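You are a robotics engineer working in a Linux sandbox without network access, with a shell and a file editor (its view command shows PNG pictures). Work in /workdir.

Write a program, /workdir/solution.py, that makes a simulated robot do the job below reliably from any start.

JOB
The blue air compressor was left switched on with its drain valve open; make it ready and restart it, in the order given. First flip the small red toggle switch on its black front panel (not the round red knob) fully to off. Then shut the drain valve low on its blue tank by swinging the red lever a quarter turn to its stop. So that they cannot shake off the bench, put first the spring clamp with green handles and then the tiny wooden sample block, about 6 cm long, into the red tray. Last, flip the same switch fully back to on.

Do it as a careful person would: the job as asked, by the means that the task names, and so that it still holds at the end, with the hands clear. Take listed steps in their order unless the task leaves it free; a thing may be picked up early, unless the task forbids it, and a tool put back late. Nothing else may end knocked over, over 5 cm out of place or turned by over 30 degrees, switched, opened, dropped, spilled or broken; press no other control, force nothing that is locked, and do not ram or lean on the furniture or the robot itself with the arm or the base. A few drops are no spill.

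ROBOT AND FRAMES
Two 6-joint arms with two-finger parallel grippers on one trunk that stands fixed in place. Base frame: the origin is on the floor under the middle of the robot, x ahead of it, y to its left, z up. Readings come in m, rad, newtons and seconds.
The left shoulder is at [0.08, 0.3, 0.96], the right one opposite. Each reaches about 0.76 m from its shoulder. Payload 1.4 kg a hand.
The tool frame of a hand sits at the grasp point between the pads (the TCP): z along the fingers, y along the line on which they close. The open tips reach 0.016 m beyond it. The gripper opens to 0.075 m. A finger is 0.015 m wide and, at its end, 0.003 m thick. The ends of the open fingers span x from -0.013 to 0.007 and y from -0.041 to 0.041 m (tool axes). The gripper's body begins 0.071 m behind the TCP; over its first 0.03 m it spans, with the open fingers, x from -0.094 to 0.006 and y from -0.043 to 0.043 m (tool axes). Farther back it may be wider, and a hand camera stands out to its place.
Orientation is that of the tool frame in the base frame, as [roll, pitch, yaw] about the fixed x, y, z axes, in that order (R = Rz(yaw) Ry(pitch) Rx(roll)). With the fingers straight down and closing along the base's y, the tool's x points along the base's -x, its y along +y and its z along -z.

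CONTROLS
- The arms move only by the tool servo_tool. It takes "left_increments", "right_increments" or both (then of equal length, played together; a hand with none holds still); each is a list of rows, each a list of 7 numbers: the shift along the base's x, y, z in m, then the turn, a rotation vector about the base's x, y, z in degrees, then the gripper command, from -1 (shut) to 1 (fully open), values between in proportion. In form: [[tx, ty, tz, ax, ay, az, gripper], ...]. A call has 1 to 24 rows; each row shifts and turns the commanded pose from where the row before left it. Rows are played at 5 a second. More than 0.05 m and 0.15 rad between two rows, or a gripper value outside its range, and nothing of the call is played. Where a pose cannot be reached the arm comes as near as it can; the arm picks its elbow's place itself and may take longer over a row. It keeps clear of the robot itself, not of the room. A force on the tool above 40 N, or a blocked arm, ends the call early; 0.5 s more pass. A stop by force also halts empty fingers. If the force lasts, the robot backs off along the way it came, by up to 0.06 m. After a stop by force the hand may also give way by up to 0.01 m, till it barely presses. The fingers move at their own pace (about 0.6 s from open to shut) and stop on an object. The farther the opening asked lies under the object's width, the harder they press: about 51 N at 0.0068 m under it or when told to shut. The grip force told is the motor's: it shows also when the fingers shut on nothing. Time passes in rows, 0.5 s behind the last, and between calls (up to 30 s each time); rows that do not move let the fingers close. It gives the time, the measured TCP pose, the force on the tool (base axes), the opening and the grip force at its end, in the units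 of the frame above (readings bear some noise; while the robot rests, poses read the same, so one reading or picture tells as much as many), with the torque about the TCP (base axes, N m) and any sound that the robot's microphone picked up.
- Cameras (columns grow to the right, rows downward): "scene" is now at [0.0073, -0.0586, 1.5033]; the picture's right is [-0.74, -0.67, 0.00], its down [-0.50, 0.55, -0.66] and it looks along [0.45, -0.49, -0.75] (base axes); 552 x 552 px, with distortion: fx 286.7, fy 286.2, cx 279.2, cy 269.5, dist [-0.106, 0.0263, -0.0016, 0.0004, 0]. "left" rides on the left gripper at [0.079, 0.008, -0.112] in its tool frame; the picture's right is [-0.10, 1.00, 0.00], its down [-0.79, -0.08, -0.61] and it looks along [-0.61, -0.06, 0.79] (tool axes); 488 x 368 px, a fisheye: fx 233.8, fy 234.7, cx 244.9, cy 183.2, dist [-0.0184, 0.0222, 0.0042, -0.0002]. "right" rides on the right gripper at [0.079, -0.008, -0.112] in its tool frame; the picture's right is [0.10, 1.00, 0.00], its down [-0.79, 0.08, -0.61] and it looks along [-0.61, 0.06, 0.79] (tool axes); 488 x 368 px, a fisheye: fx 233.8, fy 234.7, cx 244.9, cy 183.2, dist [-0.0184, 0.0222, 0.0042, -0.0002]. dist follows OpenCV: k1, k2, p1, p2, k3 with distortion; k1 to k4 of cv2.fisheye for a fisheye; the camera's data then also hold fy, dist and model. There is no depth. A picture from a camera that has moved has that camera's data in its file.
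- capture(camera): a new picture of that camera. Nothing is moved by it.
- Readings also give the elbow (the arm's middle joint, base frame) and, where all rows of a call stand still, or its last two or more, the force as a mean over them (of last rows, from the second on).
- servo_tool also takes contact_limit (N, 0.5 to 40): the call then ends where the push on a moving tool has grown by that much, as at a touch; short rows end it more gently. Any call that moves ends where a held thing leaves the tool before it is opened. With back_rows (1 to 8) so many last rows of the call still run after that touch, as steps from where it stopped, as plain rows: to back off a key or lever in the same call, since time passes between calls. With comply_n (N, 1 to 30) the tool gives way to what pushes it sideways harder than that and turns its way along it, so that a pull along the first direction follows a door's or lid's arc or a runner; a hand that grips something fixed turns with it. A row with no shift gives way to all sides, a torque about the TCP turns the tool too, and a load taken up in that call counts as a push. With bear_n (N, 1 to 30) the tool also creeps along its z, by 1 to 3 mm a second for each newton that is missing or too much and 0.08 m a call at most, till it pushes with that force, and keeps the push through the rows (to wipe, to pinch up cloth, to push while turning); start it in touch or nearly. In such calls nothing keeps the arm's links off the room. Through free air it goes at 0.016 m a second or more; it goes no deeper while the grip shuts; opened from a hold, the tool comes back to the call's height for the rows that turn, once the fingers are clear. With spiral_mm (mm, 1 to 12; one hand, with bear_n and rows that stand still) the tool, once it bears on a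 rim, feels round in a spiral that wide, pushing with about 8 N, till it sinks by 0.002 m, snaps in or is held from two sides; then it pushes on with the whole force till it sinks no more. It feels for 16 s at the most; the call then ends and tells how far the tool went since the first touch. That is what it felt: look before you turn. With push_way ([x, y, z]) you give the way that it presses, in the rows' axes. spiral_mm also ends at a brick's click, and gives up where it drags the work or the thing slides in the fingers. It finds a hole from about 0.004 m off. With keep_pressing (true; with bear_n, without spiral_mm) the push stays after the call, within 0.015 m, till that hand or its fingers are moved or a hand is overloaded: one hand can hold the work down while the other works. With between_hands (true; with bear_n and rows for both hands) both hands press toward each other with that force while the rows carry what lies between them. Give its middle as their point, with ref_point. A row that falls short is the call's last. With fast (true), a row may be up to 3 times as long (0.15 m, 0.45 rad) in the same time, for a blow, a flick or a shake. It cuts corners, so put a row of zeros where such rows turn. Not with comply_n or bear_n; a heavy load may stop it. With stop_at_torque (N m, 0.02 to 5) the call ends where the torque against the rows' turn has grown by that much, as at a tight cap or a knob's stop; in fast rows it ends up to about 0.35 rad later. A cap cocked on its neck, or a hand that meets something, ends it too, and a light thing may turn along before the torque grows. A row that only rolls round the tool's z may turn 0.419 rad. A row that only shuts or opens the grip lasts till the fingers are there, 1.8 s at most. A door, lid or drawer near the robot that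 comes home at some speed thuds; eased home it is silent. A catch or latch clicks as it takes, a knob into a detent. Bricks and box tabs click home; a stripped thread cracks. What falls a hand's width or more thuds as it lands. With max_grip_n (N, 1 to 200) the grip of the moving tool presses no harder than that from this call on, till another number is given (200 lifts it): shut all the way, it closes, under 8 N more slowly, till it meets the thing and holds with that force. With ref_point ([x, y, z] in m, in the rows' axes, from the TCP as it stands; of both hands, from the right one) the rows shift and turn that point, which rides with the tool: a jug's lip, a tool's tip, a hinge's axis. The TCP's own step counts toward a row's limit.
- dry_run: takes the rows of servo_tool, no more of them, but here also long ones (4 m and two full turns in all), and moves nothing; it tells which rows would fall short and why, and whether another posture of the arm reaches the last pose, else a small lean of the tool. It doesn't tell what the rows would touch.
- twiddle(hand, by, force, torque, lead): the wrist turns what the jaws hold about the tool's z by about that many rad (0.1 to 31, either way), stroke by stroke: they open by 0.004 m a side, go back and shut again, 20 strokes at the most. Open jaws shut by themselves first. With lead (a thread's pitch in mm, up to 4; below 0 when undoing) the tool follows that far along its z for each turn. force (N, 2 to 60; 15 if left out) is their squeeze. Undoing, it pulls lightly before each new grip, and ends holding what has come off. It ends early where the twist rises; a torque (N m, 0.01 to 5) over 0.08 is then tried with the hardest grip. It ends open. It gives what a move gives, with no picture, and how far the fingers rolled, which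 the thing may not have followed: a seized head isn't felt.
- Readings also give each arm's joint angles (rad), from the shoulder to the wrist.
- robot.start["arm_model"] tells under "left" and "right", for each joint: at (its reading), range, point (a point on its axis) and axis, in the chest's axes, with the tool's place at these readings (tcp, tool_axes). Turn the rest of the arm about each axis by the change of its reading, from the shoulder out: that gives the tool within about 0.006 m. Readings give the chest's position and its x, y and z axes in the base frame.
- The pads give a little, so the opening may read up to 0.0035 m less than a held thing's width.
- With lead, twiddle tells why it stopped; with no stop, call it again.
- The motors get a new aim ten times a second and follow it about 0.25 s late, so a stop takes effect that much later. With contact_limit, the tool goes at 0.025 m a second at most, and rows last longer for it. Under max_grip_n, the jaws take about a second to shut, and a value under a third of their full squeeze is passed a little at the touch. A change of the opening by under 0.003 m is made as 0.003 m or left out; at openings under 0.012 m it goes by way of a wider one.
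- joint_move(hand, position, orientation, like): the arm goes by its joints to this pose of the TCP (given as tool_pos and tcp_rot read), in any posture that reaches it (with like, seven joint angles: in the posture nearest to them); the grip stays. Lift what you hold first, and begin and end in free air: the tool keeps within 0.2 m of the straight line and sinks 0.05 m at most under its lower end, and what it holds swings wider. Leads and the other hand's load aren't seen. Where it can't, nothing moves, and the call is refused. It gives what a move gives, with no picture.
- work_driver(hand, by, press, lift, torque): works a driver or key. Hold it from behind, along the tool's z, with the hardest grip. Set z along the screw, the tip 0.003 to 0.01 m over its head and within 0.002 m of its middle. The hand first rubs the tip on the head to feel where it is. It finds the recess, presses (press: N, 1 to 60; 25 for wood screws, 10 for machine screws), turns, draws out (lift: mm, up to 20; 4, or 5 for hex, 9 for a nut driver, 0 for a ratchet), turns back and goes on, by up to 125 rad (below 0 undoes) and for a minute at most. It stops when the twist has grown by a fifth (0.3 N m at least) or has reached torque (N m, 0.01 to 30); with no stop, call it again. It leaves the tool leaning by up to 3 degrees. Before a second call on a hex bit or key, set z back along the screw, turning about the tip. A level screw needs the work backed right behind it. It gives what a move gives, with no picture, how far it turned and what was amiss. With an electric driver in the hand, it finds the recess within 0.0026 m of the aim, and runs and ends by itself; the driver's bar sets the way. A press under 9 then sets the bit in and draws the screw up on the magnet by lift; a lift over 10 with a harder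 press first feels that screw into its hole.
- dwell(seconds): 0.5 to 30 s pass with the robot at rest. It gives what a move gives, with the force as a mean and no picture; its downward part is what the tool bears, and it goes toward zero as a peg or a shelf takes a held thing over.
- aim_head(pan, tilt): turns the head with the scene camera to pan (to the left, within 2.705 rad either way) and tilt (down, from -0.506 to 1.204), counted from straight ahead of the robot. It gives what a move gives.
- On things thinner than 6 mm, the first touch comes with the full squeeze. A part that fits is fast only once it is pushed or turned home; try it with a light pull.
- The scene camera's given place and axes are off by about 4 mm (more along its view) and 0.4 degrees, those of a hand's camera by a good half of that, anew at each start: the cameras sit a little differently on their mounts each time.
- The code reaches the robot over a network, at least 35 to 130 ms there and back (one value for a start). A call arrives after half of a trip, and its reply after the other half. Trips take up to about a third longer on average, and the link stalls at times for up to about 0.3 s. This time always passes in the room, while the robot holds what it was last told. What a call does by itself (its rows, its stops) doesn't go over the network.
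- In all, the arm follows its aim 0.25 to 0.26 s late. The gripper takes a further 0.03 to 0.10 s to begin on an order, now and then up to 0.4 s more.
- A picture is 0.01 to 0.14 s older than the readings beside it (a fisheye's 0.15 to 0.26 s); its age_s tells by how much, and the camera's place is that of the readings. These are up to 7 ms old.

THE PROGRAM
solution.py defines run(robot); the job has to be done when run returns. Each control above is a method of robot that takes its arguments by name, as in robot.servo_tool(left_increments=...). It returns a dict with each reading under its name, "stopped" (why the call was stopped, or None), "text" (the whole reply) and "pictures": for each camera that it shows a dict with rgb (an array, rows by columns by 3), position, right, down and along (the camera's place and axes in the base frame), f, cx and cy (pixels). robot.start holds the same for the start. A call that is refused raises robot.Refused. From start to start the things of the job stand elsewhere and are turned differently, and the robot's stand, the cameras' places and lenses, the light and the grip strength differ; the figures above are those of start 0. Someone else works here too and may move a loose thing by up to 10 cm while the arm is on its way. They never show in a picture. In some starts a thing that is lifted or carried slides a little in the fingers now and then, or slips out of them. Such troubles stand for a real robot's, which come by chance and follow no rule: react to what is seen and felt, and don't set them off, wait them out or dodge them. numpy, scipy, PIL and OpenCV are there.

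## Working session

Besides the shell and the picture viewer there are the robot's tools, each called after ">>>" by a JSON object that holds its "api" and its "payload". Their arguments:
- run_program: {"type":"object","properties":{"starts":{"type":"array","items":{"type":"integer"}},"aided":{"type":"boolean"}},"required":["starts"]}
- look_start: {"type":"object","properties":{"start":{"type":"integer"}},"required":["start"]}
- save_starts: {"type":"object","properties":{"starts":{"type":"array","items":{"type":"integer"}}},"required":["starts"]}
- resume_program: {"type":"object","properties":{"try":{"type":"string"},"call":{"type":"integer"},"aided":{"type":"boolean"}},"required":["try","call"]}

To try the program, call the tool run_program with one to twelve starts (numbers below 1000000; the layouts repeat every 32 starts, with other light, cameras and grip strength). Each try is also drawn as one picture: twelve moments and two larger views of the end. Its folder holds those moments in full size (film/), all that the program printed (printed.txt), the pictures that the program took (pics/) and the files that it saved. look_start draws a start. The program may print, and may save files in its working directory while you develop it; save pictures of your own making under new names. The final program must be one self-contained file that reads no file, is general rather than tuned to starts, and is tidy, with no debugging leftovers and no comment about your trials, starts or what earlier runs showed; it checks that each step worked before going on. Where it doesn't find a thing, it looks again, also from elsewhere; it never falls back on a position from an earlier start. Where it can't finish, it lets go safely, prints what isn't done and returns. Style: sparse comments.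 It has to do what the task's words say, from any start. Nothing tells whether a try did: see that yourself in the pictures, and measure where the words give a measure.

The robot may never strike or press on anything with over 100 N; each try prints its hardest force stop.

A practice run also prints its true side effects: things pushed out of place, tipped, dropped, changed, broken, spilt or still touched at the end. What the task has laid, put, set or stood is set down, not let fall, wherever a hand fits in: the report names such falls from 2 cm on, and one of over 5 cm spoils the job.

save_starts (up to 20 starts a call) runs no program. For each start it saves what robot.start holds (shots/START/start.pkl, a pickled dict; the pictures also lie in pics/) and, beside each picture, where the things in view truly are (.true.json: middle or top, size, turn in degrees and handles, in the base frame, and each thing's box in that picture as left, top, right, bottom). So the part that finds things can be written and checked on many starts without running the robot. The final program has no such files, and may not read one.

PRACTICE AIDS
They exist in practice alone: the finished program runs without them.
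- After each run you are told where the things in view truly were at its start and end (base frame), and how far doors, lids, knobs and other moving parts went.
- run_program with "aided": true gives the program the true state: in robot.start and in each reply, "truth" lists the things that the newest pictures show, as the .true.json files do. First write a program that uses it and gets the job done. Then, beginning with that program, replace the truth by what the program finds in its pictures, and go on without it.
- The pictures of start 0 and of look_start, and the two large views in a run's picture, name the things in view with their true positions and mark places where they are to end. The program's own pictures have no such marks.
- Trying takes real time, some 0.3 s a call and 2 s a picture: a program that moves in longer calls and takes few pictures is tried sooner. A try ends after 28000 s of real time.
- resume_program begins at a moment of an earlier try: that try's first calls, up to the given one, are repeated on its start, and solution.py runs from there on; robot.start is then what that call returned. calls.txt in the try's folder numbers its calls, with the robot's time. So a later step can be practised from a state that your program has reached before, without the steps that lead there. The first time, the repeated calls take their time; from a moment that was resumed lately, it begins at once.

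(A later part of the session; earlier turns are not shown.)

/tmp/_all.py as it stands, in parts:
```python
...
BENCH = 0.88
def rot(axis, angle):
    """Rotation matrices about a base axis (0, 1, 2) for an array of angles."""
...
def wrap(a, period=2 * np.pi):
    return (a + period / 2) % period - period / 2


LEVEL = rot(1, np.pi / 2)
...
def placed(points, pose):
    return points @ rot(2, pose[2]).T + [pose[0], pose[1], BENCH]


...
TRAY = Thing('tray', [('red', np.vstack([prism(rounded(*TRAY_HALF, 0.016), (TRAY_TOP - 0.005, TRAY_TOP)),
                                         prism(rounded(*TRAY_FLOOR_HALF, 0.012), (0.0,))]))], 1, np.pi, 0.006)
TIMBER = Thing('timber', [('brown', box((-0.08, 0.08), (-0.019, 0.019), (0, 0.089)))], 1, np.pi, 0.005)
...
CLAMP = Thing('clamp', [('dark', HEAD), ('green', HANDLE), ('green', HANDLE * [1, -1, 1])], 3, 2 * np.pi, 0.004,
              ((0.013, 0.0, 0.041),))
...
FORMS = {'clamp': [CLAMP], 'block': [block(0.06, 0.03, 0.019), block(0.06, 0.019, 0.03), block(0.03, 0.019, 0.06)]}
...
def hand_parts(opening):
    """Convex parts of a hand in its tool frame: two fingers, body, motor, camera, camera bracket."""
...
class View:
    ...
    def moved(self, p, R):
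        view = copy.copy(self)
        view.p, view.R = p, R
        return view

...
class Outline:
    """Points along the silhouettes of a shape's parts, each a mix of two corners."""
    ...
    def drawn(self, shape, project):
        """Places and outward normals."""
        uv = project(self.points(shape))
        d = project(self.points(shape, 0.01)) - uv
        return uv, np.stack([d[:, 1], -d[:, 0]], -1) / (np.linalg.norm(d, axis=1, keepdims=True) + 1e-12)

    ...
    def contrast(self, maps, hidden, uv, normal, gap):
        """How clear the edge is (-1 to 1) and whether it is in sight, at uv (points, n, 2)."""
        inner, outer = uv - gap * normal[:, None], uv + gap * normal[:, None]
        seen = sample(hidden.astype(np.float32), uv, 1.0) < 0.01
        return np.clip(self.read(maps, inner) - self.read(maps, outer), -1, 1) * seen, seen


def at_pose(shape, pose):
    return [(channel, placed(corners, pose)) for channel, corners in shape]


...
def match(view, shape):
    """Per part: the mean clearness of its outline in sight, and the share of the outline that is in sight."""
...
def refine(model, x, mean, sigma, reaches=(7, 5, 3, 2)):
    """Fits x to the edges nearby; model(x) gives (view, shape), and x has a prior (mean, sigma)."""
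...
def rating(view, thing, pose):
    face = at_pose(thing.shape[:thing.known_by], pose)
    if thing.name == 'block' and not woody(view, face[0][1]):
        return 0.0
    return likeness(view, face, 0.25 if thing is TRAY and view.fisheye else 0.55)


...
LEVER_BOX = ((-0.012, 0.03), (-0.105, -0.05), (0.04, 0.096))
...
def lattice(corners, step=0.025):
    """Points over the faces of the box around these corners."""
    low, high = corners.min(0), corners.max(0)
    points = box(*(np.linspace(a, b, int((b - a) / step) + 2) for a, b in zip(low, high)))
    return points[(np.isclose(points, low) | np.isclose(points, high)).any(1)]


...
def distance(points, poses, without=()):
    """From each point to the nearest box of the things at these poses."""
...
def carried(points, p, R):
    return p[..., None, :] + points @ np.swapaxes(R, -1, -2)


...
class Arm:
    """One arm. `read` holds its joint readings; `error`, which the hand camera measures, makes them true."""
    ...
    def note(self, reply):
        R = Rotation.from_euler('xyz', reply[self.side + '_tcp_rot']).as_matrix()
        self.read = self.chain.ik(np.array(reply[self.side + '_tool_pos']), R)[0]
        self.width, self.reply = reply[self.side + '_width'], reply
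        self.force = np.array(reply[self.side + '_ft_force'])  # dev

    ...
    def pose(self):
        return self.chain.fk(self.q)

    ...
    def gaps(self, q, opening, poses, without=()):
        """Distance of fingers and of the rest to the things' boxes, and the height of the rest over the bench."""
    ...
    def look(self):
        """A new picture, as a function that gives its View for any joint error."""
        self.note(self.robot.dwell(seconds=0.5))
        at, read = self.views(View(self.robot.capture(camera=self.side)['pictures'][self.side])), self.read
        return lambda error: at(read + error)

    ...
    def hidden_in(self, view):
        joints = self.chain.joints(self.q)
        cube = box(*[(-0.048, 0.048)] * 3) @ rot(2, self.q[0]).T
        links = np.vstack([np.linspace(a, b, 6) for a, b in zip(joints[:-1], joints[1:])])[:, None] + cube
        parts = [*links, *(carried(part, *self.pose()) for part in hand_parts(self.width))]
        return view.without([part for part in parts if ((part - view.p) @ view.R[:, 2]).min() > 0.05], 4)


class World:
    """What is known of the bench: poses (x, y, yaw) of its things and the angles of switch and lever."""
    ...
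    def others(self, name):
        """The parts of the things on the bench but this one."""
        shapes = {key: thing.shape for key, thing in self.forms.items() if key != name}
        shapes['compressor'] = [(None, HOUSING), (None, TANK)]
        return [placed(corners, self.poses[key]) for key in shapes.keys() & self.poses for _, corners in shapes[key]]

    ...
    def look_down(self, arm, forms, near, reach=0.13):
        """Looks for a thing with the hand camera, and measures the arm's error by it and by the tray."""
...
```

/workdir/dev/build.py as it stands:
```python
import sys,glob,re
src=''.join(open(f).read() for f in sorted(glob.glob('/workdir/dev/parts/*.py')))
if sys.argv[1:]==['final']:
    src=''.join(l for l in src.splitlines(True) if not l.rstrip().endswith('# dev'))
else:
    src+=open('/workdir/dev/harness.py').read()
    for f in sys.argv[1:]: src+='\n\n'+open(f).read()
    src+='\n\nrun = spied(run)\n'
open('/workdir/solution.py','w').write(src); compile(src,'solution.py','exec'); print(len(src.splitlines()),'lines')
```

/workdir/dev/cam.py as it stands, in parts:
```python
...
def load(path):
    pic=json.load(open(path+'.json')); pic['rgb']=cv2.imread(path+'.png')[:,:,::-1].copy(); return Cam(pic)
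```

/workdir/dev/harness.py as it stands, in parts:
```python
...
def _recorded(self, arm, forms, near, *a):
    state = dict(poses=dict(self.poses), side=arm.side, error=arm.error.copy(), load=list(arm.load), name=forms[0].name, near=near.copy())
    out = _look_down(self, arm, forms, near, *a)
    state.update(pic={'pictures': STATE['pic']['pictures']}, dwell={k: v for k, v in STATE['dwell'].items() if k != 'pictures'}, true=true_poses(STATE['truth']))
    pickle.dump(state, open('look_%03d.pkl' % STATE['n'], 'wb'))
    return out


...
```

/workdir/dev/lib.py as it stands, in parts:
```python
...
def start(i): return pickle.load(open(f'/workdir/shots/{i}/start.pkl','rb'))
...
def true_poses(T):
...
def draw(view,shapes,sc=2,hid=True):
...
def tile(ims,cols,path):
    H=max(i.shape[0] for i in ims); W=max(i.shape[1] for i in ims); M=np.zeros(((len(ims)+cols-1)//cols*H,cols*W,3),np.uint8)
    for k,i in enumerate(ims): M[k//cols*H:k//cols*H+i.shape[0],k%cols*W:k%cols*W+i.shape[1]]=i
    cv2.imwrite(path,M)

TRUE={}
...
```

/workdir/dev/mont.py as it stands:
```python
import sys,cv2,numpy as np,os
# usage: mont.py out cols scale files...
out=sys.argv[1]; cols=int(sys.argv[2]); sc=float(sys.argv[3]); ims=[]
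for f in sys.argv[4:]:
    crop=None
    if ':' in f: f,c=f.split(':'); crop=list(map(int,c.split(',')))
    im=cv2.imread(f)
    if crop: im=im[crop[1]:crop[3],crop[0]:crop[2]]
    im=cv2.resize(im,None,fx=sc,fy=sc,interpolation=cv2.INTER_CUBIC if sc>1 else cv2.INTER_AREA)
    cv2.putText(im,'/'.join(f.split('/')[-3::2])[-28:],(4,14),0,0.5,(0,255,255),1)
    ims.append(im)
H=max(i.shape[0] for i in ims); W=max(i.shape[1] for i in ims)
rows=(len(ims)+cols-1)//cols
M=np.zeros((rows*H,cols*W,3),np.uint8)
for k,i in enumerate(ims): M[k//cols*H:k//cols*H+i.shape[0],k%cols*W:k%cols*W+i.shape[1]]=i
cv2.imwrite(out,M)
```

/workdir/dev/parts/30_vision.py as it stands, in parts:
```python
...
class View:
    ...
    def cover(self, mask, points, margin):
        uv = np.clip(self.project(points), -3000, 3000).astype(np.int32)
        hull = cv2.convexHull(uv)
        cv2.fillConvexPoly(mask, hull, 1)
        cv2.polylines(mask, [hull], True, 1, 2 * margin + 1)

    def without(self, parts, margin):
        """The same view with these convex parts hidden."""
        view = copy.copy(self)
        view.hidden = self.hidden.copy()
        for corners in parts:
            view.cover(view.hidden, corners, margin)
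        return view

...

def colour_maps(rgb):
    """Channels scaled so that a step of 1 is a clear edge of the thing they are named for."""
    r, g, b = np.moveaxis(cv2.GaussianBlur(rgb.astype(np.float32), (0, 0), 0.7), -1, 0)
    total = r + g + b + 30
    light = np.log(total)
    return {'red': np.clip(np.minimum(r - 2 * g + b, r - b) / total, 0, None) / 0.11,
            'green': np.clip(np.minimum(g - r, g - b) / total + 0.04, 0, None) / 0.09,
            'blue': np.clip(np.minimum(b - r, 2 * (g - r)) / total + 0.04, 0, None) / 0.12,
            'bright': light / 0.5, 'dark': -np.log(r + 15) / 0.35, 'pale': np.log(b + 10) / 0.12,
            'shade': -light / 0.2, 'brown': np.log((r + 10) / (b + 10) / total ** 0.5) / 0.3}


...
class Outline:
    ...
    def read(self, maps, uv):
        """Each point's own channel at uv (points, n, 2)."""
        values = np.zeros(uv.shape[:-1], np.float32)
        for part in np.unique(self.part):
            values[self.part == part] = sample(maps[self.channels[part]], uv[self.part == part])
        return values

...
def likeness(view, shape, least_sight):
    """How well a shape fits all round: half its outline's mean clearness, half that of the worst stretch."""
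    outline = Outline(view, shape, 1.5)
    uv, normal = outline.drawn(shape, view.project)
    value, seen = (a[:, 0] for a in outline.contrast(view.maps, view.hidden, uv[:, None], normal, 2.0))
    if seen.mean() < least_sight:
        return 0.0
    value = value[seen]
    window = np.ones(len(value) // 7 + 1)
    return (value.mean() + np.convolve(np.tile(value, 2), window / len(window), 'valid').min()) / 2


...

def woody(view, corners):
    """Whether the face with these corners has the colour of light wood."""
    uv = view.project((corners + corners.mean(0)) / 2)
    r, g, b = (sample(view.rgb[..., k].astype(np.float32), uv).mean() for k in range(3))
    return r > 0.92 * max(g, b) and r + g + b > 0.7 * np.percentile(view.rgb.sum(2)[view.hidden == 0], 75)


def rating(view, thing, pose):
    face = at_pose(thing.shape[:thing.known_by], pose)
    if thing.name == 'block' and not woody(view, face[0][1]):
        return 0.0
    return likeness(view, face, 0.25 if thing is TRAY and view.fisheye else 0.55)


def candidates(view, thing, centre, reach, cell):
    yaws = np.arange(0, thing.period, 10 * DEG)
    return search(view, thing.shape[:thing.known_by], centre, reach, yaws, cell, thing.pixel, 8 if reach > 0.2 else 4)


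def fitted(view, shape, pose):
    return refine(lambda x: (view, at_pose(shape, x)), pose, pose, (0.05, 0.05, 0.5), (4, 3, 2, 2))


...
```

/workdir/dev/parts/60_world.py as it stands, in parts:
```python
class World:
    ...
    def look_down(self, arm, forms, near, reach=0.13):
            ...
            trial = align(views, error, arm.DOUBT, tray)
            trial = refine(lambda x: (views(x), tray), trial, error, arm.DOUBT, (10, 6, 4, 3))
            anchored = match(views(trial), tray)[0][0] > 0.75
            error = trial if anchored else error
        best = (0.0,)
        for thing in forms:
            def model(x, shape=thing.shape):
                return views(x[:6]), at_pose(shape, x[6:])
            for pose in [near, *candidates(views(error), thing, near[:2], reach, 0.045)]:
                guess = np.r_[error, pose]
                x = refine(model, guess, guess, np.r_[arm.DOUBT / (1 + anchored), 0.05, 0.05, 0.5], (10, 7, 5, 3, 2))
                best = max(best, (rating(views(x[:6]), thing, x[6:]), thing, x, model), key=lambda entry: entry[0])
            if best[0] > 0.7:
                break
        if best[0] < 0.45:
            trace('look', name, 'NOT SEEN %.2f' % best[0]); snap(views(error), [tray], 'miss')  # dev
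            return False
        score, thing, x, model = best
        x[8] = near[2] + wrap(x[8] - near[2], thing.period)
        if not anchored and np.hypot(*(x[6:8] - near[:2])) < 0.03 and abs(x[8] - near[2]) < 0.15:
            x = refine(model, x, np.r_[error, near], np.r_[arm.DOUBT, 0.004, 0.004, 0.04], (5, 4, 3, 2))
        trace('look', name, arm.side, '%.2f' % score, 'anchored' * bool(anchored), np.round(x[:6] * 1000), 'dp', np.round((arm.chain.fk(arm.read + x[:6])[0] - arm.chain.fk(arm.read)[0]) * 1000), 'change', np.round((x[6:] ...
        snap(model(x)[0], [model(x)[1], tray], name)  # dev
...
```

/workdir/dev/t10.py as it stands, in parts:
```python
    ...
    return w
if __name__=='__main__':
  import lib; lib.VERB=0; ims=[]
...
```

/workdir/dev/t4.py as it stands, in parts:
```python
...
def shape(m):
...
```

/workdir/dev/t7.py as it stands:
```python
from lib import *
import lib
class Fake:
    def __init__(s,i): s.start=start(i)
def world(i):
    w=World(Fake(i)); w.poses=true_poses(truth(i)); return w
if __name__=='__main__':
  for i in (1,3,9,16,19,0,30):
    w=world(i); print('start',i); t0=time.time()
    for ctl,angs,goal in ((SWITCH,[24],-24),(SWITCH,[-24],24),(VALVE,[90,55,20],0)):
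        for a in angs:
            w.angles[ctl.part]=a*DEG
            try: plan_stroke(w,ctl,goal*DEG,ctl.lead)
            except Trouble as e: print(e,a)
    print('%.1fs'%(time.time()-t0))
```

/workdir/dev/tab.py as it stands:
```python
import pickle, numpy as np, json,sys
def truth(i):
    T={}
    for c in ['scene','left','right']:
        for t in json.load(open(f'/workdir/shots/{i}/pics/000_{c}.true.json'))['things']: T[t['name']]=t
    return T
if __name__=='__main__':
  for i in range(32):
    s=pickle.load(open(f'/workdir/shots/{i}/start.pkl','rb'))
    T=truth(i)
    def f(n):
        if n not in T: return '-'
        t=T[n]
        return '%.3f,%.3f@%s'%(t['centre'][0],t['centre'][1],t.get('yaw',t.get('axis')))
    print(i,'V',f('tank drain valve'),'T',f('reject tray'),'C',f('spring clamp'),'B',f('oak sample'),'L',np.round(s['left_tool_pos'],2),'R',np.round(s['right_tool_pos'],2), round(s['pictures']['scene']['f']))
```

```bash
cd /workdir; sed -n 1,25p dev/t10.py; cat > dev/t13.py <<'E'
from lib import *
import lib
def replay(path):
    s=pickle.load(open(path,'rb')); n=int(path.split('start')[1].split('/')[0])
    class R: pass
    r=R(); r.start=start(n%32 if n>71 else n); r.dwell=lambda **k:s['dwell']; r.capture=lambda **k:s['pic']
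    w=World(r); w.poses=dict(s['poses']); w.forms={k:v for k,v in dict(tray=TRAY,timber=TIMBER,clamp=CLAMP,block=FORMS['block'][0]).items() if k in w.poses}
    a=w.arms[s['side']=='right']; a.error=s['error']; a.load=s['load']
    if 'camera' in s: a.camera=a.camera.moved(*s['camera'])
    lib.TRUE.clear(); lib.TRUE.update(s['true'])
    return w,a,s
if __name__=='__main__':
  for f in ('142','145'):
    w,a,s=replay(f'/workdir/runs/012_start9/look_{f}.pkl')
    views=a.look(); th=FORMS['block'][0]
    guess=np.r_[a.error,s['near']]
    model=lambda x:(views(x[:6]),at_pose(th.shape,x[6:]))
    x=refine(model,guess,guess,np.r_[a.DOUBT/2,.05,.05,.5],(10,7,5,3,2))
    v,sh=model(x); print(x, rating(v,th,x[6:]), match(v,sh))
    o=Outline(v,sh[:1],3); uv,n=o.drawn(sh[:1],v.project)
    print(np.round(o.contrast(v.maps,v.hidden,uv[:,None],n,2.0)[0][:,0],1))
    c=uv.mean(0).astype(int); im=draw(v,[sh],5,False)[(c[1]-45)*5:(c[1]+45)*5,(c[0]-65)*5:(c[0]+65)*5] if c[1]>45 else draw(v,[sh],5,False)[:450,(c[0]-65)*5:(c[0]+65)*5]
    cv2.imwrite(f'/tmp/b{f}.png',im)
    print(v.rgb[c[1],c[0]-60:c[0]+60:6].T)
E
cd dev; python t13.py; python mont.py /tmp/m.png 2 1 /tmp/b142.png /tmp/b145.png
```

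```text
from lib import *
from t7 import world
import lib
def setup(i):
    w=world(i); w.centre=placed(np.array([-0.26,-0.03,0]),w.poses['compressor'])[:2]
    for a in w.arms: a.read=w.rest(a)
    w.poses.setdefault('timber',np.r_[placed(np.array([-0.213,0.23,0]),w.poses['compressor'])[:2],w.poses['compressor'][2]-0.175])
    w.poses.setdefault('block',np.r_[placed(np.array([-0.33,-0.2,0]),w.poses['compressor'])[:2],0.3])
    w.forms={'clamp':CLAMP,'block':FORMS['block'][0],'tray':TRAY,'timber':TIMBER}
    return w
if __name__=='__main__':
  import lib; lib.VERB=0; ims=[]
  for i in eval(sys.argv[1]):
    w=setup(i); t0=time.time(); out=''
    im=np.full((250,250,3),255,np.uint8); c=w.centre
    def px(P): return (np.stack([125-(P[:,1]-c[1]+0.05)*400,125-(P[:,0]-c[0])*400],-1)).astype(np.int32)
    def dr(sh,pose,col):
        for _,C in at_pose(sh,pose): cv2.polylines(im,[cv2.convexHull(px(C))],True,col)
    for n in w.forms: dr(w.forms[n].shape,w.poses[n],(0,0,255) if n=='tray' else (150,150,150))
    for n in ('clamp','block'):
      for k in range(3):
        try: way,hold,relay=plan_carry(w,n,k<1)
        except Trouble as e: out+=str(e); break
        out+=' | %s %s pick %.1f lean %.0f'%(n,way.arm.side[0],way.pick(w)[0],way.lean/DEG)
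        if relay is None:
[ 0.011  0.004 -0.022 -0.025  0.024 -0.017  0.369 -0.159  0.695] 0.6736702488528357 (array([0.876, 0.548]), array([1., 1.]))
[-1.   1.   1.   1.   1.   1.   1.   1.   1.   0.8  0.9  0.8  0.8  0.9  0.9  0.9  1.   1.   1.   1.   1.   1.   1.   1.   1.   1.   1.   1.   1.   0.8 -0.3 -0.  -0.
  0.2  0.5  1.   1.   1.   1.   1.   1.   1.   1.   1.   1.   1.   1.   1.   1.   1.   1.   1.   1.   1.   1.   1.   1.   1.   1.   1.   1.   1.   1.   1.   1. ]
[[120 129 211 199 172 241 240 243 244 244 247 249 250 250 250 252 248 254 254 252]
 [ 98 105 181 171 151 226 227 229 230 230 234 235 236 236 236 238 221 224 226 219]
 [ 63  67 136 131 118 194 195 197 199 199 201 202 203 203 204 206 174 171 171 163]]
[ 0.015 -0.009 -0.017 -0.004  0.044 -0.006  0.367 -0.169  0.723] 0.5356612139277988 (array([0.753, 0.21 ]), array([1., 1.]))
[-1.  -0.2 -0.1  0.1  0.3  0.6  0.6  0.7  0.8  0.8  1.   0.8  0.6  0.5  0.6  0.5  0.4  0.4  0.4  0.4  0.4  0.5  0.4  0.4  0.4  0.5  0.6  0.8  1.   1.   1.   1.   0.8
  0.5  0.2  0.   1.   1.   1.   1.   1.   1.   1.   1.   1.   1.   1.   1.   1.   1.   1.   1.   1.   1.   1.   1.   1.   1.   1.   1.   1.   1.   1.   1.   1.   1.
  1.   1.   1.   1.   1.   1.   1.   1. ]
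[[250 246 231 215 222 224 225 224 224 224 223 224 227 227 228 229 228 236 246 247]
 [224 219 202 199 207 208 210 209 208 209 208 208 211 212 213 214 214 215 218 216]
 [171 170 158 170 179 180 182 181 181 180 180 180 182 183 184 185 185 179 168 165]]
```

View /tmp/m.png

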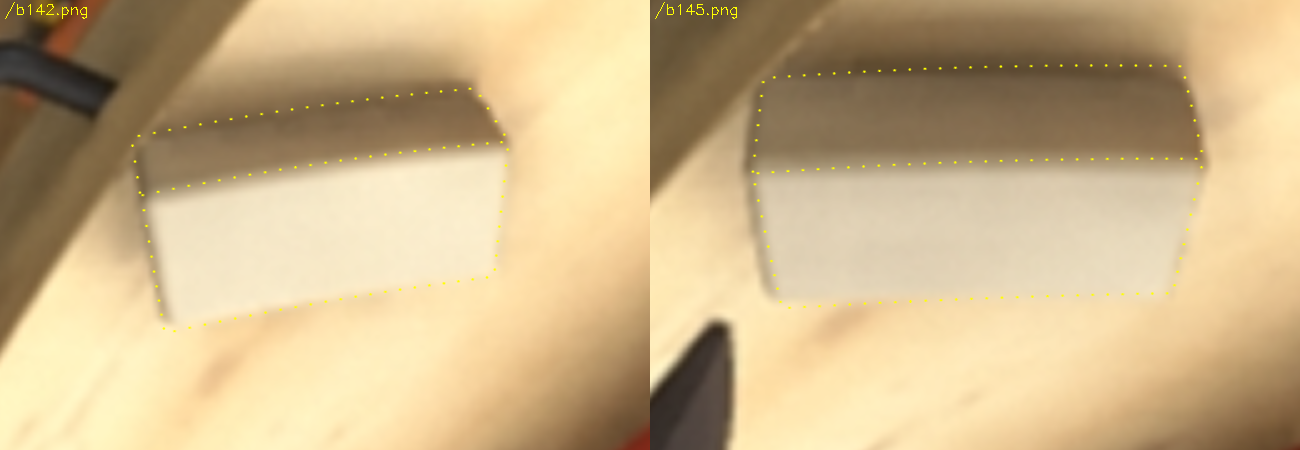

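```bash
cd /workdir/dev; cat > t14.py <<'E'
from lib import *
R='/workdir/runs/012_start9'; log=pickle.load(open(R+'/log.pkl','rb'))
class Rb: start=start(9)
a=Arm(Rb,'right')
last=None
for n,(name,kw,r) in enumerate(log[:101]):
    if r.get('truth'):
        T=true_poses(r['truth'])
        if 'tray' in T and (last is None or np.abs(T['tray']-last).max()>2e-4): print(n+1,name,T['tray']*[1000,1000,57.3],T.get('compressor')); last=T['tray']
T0=true_poses(log[40][2]['truth']); 
TT=dict(true_poses(log[10][2]['truth'])); print(TT)
for n,e in ((43,[-7,26,-20,-26,-23,-28]),(44,[-7,26,-20,-26,-23,-28]),(58,[-6,24,-14,-35,-21,-29]),(59,[-6,24,-14,-35,-21,-29]),(91,[-4,18,-11,-29,-26,-28])):
    a.note(log[n-1][2]); a.error=np.array(e)/1000; p,Rm=a.pose(); c=TT['compressor']
    F=rot(2,c[2]); print(n,'tcp',np.round((p-[*c[:2],BENCH])@F*1000),'ypr',np.round(Rotation.from_matrix(F.T@Rm@LEVEL.T).as_euler('ZYX',degrees=True)),a.width,a.force,log[n-1][2]['right_torque'])
    for k,part in enumerate(hand_parts(a.width)):
        P=carried(lattice(part,0.004) if k>1 else np.vstack([np.linspace(u,v,20) for u,v in zip(part[:-4],part[4:])]),p,Rm)
        print('    part',k,'tray %.1f comp %.1f bench %.1f'%(distance(P,{'tray':TT['tray']}).min()*1000,distance(P,{'compressor':c},[LEVER_BOX]).min()*1000,(P[:,2].min()-BENCH)*1000))
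    print('    links',a.gaps(a.q,a.width,TT,[LEVER_BOX]))
E
python t14.py; python mont.py /tmp/m.png 2 1.5 ../runs/012_start9/fit_041_panel.jpg ../runs/012_start9/fit_056_panel.jpg
```

```text
1 servo_tool [ 558.    -195.      90.007] [ 0.745  0.02  -0.   ]
97 servo_tool [ 555.    -198.      90.007] [ 0.745  0.02  -0.   ]
{'compressor': array([ 0.745,  0.02 , -0.   ]), 'tray': array([ 0.558, -0.195,  1.571]), 'block': array([ 0.361, -0.164, -2.443]), 'timber': array([ 0.53 ,  0.25 , -0.175]), 'clamp': array([ 0.47 ,  0.057, -2.164])}
43 tcp [-26. -65.  77.] ypr [   2.   12. -100.] 0.071 [-5.8 -4.  -1.4] [0.03, -0.08, 0.09]
    part 0 tray 5.2 comp 35.8 bench 19.2
    part 1 tray 71.4 comp 21.1 bench 105.8
    part 2 tray 8.0 comp 69.2 bench 32.2
    part 3 tray 33.7 comp 106.4 bench 58.5
    part 4 tray 43.6 comp 113.2 bench 95.2
    part 5 tray 37.2 comp 123.6 bench 91.5
    links (np.float32(0.021109426), np.float32(0.007971033), np.float64(0.03224409737880862))
44 tcp [ -6. -63.  78.] ypr [   0.   13. -101.] 0.071 [-20.2  -8.1   4.3] [-0.02, 0.47, 0.02]
    part 0 tray 9.7 comp 16.7 bench 19.8
    part 1 tray 78.5 comp 0.8 bench 106.2
    part 2 tray 13.0 comp 52.8 bench 32.7
    part 3 tray 39.1 comp 85.8 bench 59.4
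    part 4 tray 39.0 comp 94.2 bench 98.1
    part 5 tray 40.4 comp 104.6 bench 93.3
    links (np.float32(0.00080201775), np.float32(0.013023987), np.float64(0.0327352297139718))
58 tcp [  0. -66.  73.] ypr [   2.   12. -100.] 0.071 [-12.7  -6.3   0.5] [0.04, -0.08, -0.03]
    part 0 tray 6.7 comp 9.6 bench 15.9
    part 1 tray 73.4 comp -5.1 bench 102.5
    part 2 tray 7.9 comp 49.8 bench 29.0
    part 3 tray 32.8 comp 84.5 bench 55.1
    part 4 tray 31.2 comp 93.0 bench 91.2
    part 5 tray 33.4 comp 102.1 bench 87.9
    links (np.float32(-0.0051136687), np.float32(0.007865772), np.float64(0.028975119633999458))
59 tcp [  2. -66.  72.] ypr [   2.   12. -100.] 0.071 [-9.5 -5.6  1. ] [0.04, -0.06, -0.06]
    part 0 tray 8.5 comp 7.5 bench 14.3
    part 1 tray 72.7 comp -7.0 bench 101.2
    part 2 tray 8.3 comp 49.8 bench 27.3
    part 3 tray 33.0 comp 83.8 bench 53.3
    part 4 tray 29.4 comp 92.1 bench 89.4
    part 5 tray 31.7 comp 101.4 bench 86.1
    links (np.float32(-0.006972419), np.float32(0.008340746), np.float64(0.027328505708431705))
91 tcp [ -0. -79.  67.] ypr [  2.  12. -88.] 0.0707 [-0.2 -0.8 -1.7] [0.01, 0.03, 0.1]
    part 0 tray 5.3 comp 11.1 bench 22.4
    part 1 tray 63.3 comp -4.3 bench 98.2
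    part 2 tray 4.5 comp 49.8 bench 37.9
    part 3 tray 26.4 comp 82.4 bench 61.2
    part 4 tray 10.2 comp 113.7 bench 69.5
    part 5 tray 23.9 comp 111.3 bench 82.2
    links (np.float32(-0.0043384787), np.float32(0.004897788), np.float64(0.0378810444750709))
```

View /tmp/m.png

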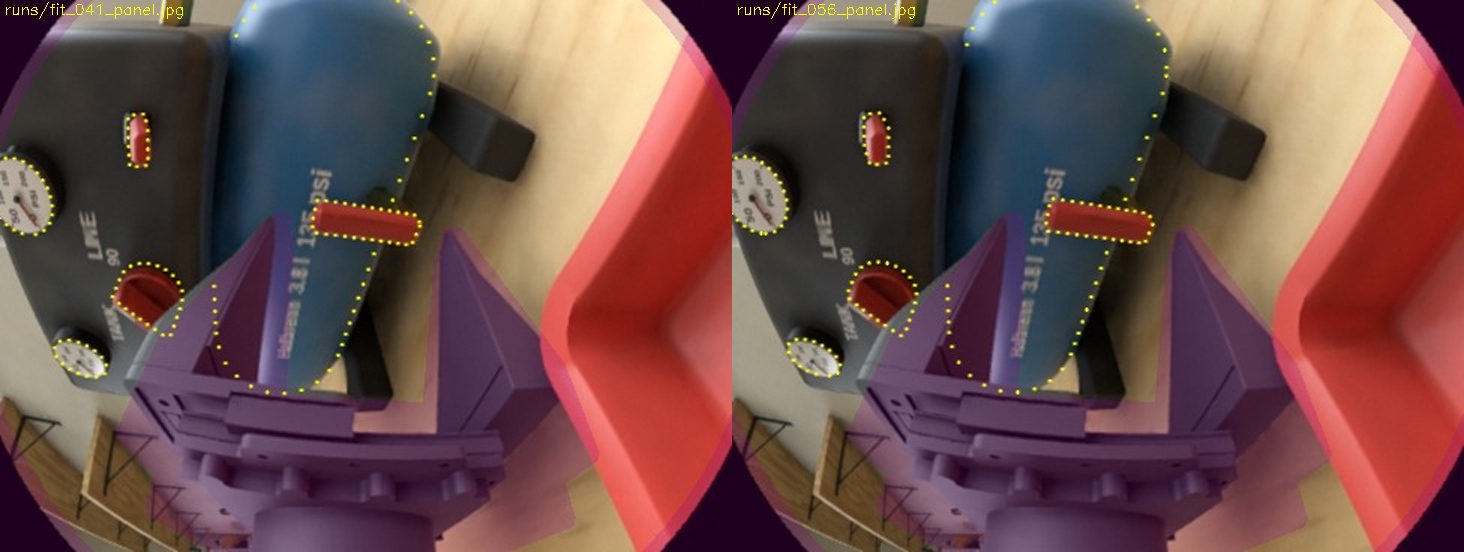

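```bash
cd /workdir/dev; python - <<'E'
import re
p='parts/30_vision.py'; s=open(p).read()
old=s[s.index('def woody'):s.index('def candidates')]
new='''def woody(view, corners):
    """Whether the face with these corners is mostly of the colour of light wood."""
    mask = np.zeros_like(view.hidden)
    view.cover(mask, (2 * corners + corners.mean(0)) / 3, 0)
    face = (mask > 0) & (view.hidden == 0)
    r, g, b = view.rgb[face].T.astype(float)
    bright = r + g + b > 0.6 * np.percentile(view.rgb[::4, ::4].sum(2)[view.hidden[::4, ::4] == 0], 75)
    return (bright & (r > 0.92 * np.maximum(g, b)) & (view.maps['red'][face] < 0.3)).sum() > 0.6 * face.sum() + 5


def rating(view, thing, pose):
    face = at_pose(thing.shape[:thing.known_by], pose)
    if thing.name == 'block' and not woody(view, face[0][1]):
        return 0.0
    return likeness(view, face, 0.25 if thing is TRAY and view.fisheye else 0.55)


'''
s=s.replace(old,new)
s=s.replace("'pale': np.log(b + 10) / 0.12,","'pale': (np.log(b + 10) - PK * np.log(r + 10)) / PS,").replace("def colour_maps","PK, PS = 0.5, 0.11\n\n\ndef colour_maps")
open(p,'w').write(s)
E
cat > t15.py <<'E'
from lib import *
import lib
lib.VERB=0
lib.PK,lib.PS=float(sys.argv[1]),float(sys.argv[2])
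out=[]
for i in eval(sys.argv[3]):
    class R: start=start(i)
    T=true_poses(truth(i)); 
    if not {'block','compressor','tray'}<=set(T): continue
    w=World(R); v=w.eye
    for a in w.arms: v=a.hidden_in(v)
    w.poses={k:T[k] for k in T if k!='block'}; w.forms={k:x for k,x in dict(tray=TRAY,timber=TIMBER,clamp=CLAMP).items() if k in T}
    for k,x in w.forms.items(): w.poses[k]=fitted(v,x.shape,T[k])
    w.centre=placed(np.array([-0.26,-0.03,0]),w.poses['compressor'])[:2]
    th=FORMS['block'][0]
    if match(v,at_pose(th.shape[:1],T['block']))[1][0]<0.9: continue
    part=v.without(w.others('block'),1); tr,fa=0,0
    for pose in candidates(part,th,w.centre,0.36,0.12):
        pose=fitted(part,th.shape,pose); s=rating(part,th,pose); s-=max(np.hypot(*(pose[:2]-w.centre))-0.2,0)
        if np.hypot(*(pose-T['block'])[:2])<0.02 and abs(wrap(pose[2]-T['block'][2],np.pi))<0.3: tr=max(tr,s)
        else: fa=max(fa,s)
    out.append((i,tr,fa))
o=np.array(out); print(sys.argv[1:3],'n',len(o),'true mean %.2f'%o[:,1].mean(),'low',np.round(np.sort(o[:,1])[:8],2),'false high',np.round(np.sort(o[:,2])[::-1][:6],2),'wrong',o[o[:,1]<=np.maximum(o[:,2],0.55),0])
E
(time python t15.py 0 0.12 "range(72)") 2>&1 | grep -v '^$\|user\|sys' & python t15.py 0.5 0.11 "range(72)"; wait; python t15.py 0.8 0.1 "range(72)" & python t15.py 0.3 0.11 "range(72)"; wait
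```

```text
['0', '0.12'] n 60 true mean 0.87 low [0.68 0.68 0.69 0.7  0.72 0.74 0.74 0.75] false high [0.65 0.61 0.6  0.58 0.57 0.56] wrong []
real	1m7.472s
['0.5', '0.11'] n 60 true mean 0.90 low [0.71 0.75 0.79 0.8  0.8  0.81 0.81 0.81] false high [0.63 0.61 0.56 0.55 0.54 0.53] wrong []
['0.8', '0.1'] n 60 true mean 0.93 low [0.79 0.8  0.8  0.82 0.84 0.84 0.86 0.86] false high [0.64 0.57 0.56 0.52 0.5  0.48] wrong []
['0.3', '0.11'] n 60 true mean 0.89 low [0.7  0.74 0.76 0.77 0.77 0.78 0.78 0.78] false high [0.66 0.61 0.56 0.56 0.55 0.53] wrong []
```

```bash
cd /workdir/dev; python t15.py 0.7 0.1 "range(72)" & python t15.py 0.7 0.085 "range(72)"; wait; python - <<'E'
p='parts/30_vision.py'; s=open(p).read()
s=s.replace("(np.log(b + 10) - PK * np.log(r + 10)) / PS,","np.log((b + 10) / (r + 10) ** 0.7) / 0.1,").replace("PK, PS = 0.5, 0.11\n\n\n","")
open(p,'w').write(s)
E
python t13.py | grep array
```

```text
['0.7', '0.1'] n 60 true mean 0.92 low [0.76 0.78 0.8  0.8  0.83 0.84 0.84 0.85] false high [0.63 0.58 0.55 0.54 0.54 0.53] wrong []
['0.7', '0.085'] n 60 true mean 0.93 low [0.77 0.78 0.8  0.81 0.83 0.83 0.84 0.84] false high [0.71 0.68 0.59 0.57 0.56 0.55] wrong []
[ 0.011  0.005 -0.022 -0.025  0.024 -0.018  0.368 -0.159  0.699] 0.8241563472482893 (array([0.94 , 0.585]), array([1., 1.]))
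[ 0.015 -0.009 -0.017 -0.004  0.044 -0.006  0.367 -0.169  0.714] 0.8371866477860345 (array([0.937, 0.257]), array([1., 1.]))
```

```bash
cd /workdir/dev; cat > t16.py <<'E'
from t13 import *
ims=[]
for f in ('108','112','135'):
    w,a,s=replay(f'/workdir/runs/012_start9/look_{f}.pkl')
    w.look_down(a,[CLAMP],s['near']); v=a.look()(a.error); sh=at_pose(CLAMP.shape,w.poses['clamp'])
    o=Outline(v,sh,3); uv,n=o.drawn(sh,v.project); val,seen=(x[:,0] for x in o.contrast(v.maps,v.hidden,uv[:,None],n,2.0))
    im=cv2.resize(v.rgb[:,:,::-1],None,fx=3,fy=3,interpolation=cv2.INTER_CUBIC)
    for p,x,se in zip(uv,val,seen): cv2.circle(im,tuple(((p+.5)*3).astype(int)),2,(255,0,0) if not se else (0,255,255) if x>.6 else (255,0,255),-1)
    c=np.clip((uv.mean(0)*3).astype(int),330,[1100,770]); ims.append(im[c[1]-330:c[1]+330,c[0]-250:c[0]+250])
tile(ims,3,'/tmp/m.png')
E
python t16.py
```

```text
look clamp right 0.79  [ -5.   7. -15.  -9.  -8. -17.] dp [5. 2. 3.] change [0. 0. 1.] off 5 1 0
look clamp right 0.63  [ -3.   6. -16.  -7. -12. -16.] dp [4. 3. 3.] change [ 0. -1.  0.] off 6 0 1
look clamp right 0.80 anchored [ 11.   9. -14. -11.  17. -18.] dp [5. 3. 1.] change [ 6. -1. -0.] off 9 3 0
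```

View /tmp/m.png

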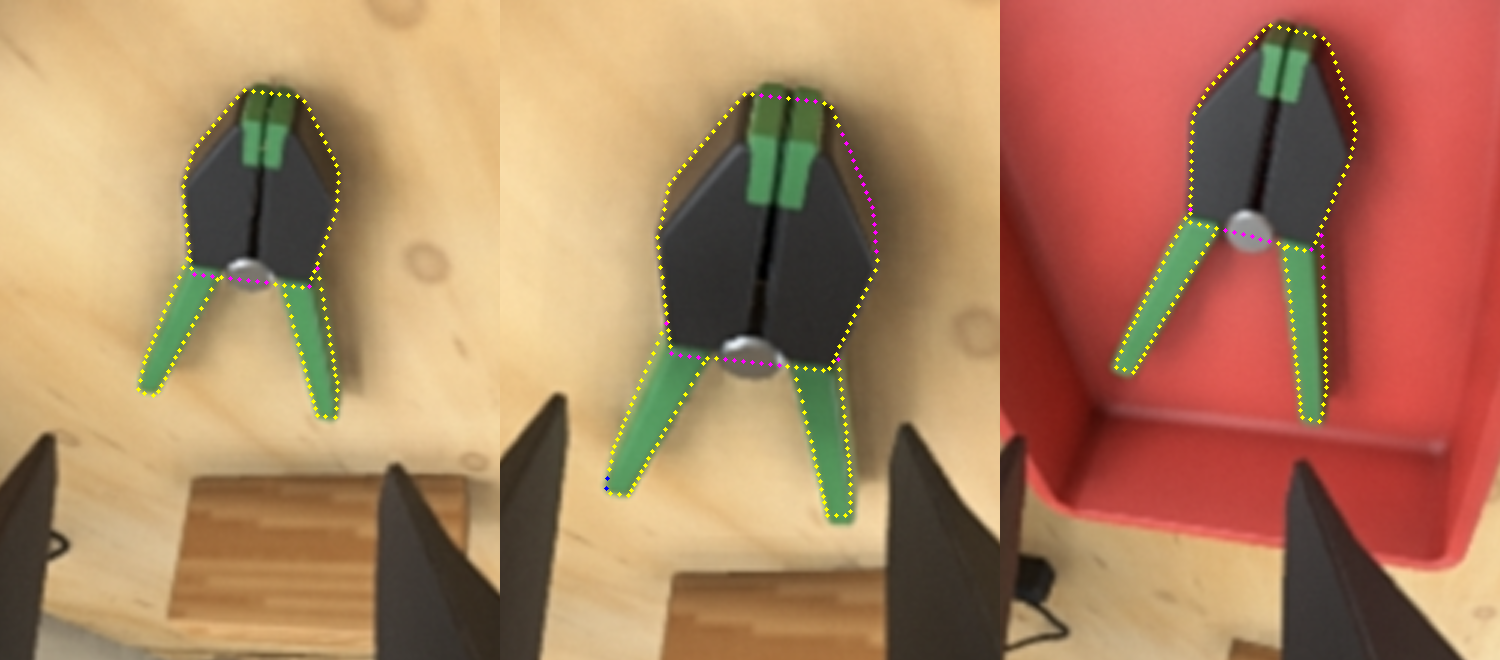

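```bash
cd /workdir/dev; python - <<'E'
p='parts/30_vision.py'; s=open(p).read()
s=s.replace("window = np.ones(len(value) // 7 + 1)","window = np.ones(len(value) * len(shape) // 7 + 1)")
open(p,'w').write(s)
p='parts/60_world.py'; s=open(p).read()
s=s.replace("""                best = max(best, (rating(views(x[:6]), thing, x[6:]), thing, x, model), key=lambda entry: entry[0])
            if best[0] > 0.7:
                break
        if best[0] < 0.45:""","""                score = rating(views(x[:6]), thing, x[6:]) + 0.15 * (np.hypot(*(x[6:8] - near[:2])) < 0.025)
                best = max(best, (score, thing, x, model), key=lambda entry: entry[0])
                if score > 0.95:
                    break
            if best[0] > 0.75:
                break
        if best[0] < 0.62:""")
s=s.replace("for pose in [near, *candidates(views(error), thing, near[:2], reach, 0.045)]:","for pose in [near, *candidates(views(error), thing, near[:2], reach, 0.045)]:")
open(p,'w').write(s)
p='harness.py'; s=open(p).read()
s=s.replace("name=forms[0].name, near=near.copy())","name=forms[0].name, near=near.copy(), camera=(arm.camera.p, arm.camera.R))")
open(p,'w').write(s)
E
sed -e "s/^lib.PK.*//" -e "s/'block'/'clamp'/g" -e "s/sys.argv\[3\]/sys.argv[1]/" -e "s/,np.pi))<0.3/))<0.3/" -e "s/th.shape\[:1\]/th.shape/" -e "s/\[1\]\[0\]<0.9/[1].min()<0.9/" t15.py > t17.py; python t17.py "range(36)" & python t17.py "range(36,72)"; wait
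python build.py
```

```text
['range(36)'] n 23 true mean 0.84 low [0.72 0.78 0.78 0.79 0.79 0.8  0.81 0.81] false high [0.47 0.43 0.41 0.41 0.4  0.4 ] wrong []
['range(36,72)'] n 24 true mean 0.83 low [0.71 0.76 0.77 0.79 0.8  0.8  0.81 0.81] false high [0.54 0.5  0.45 0.43 0.42 0.41] wrong []
1409 lines
```

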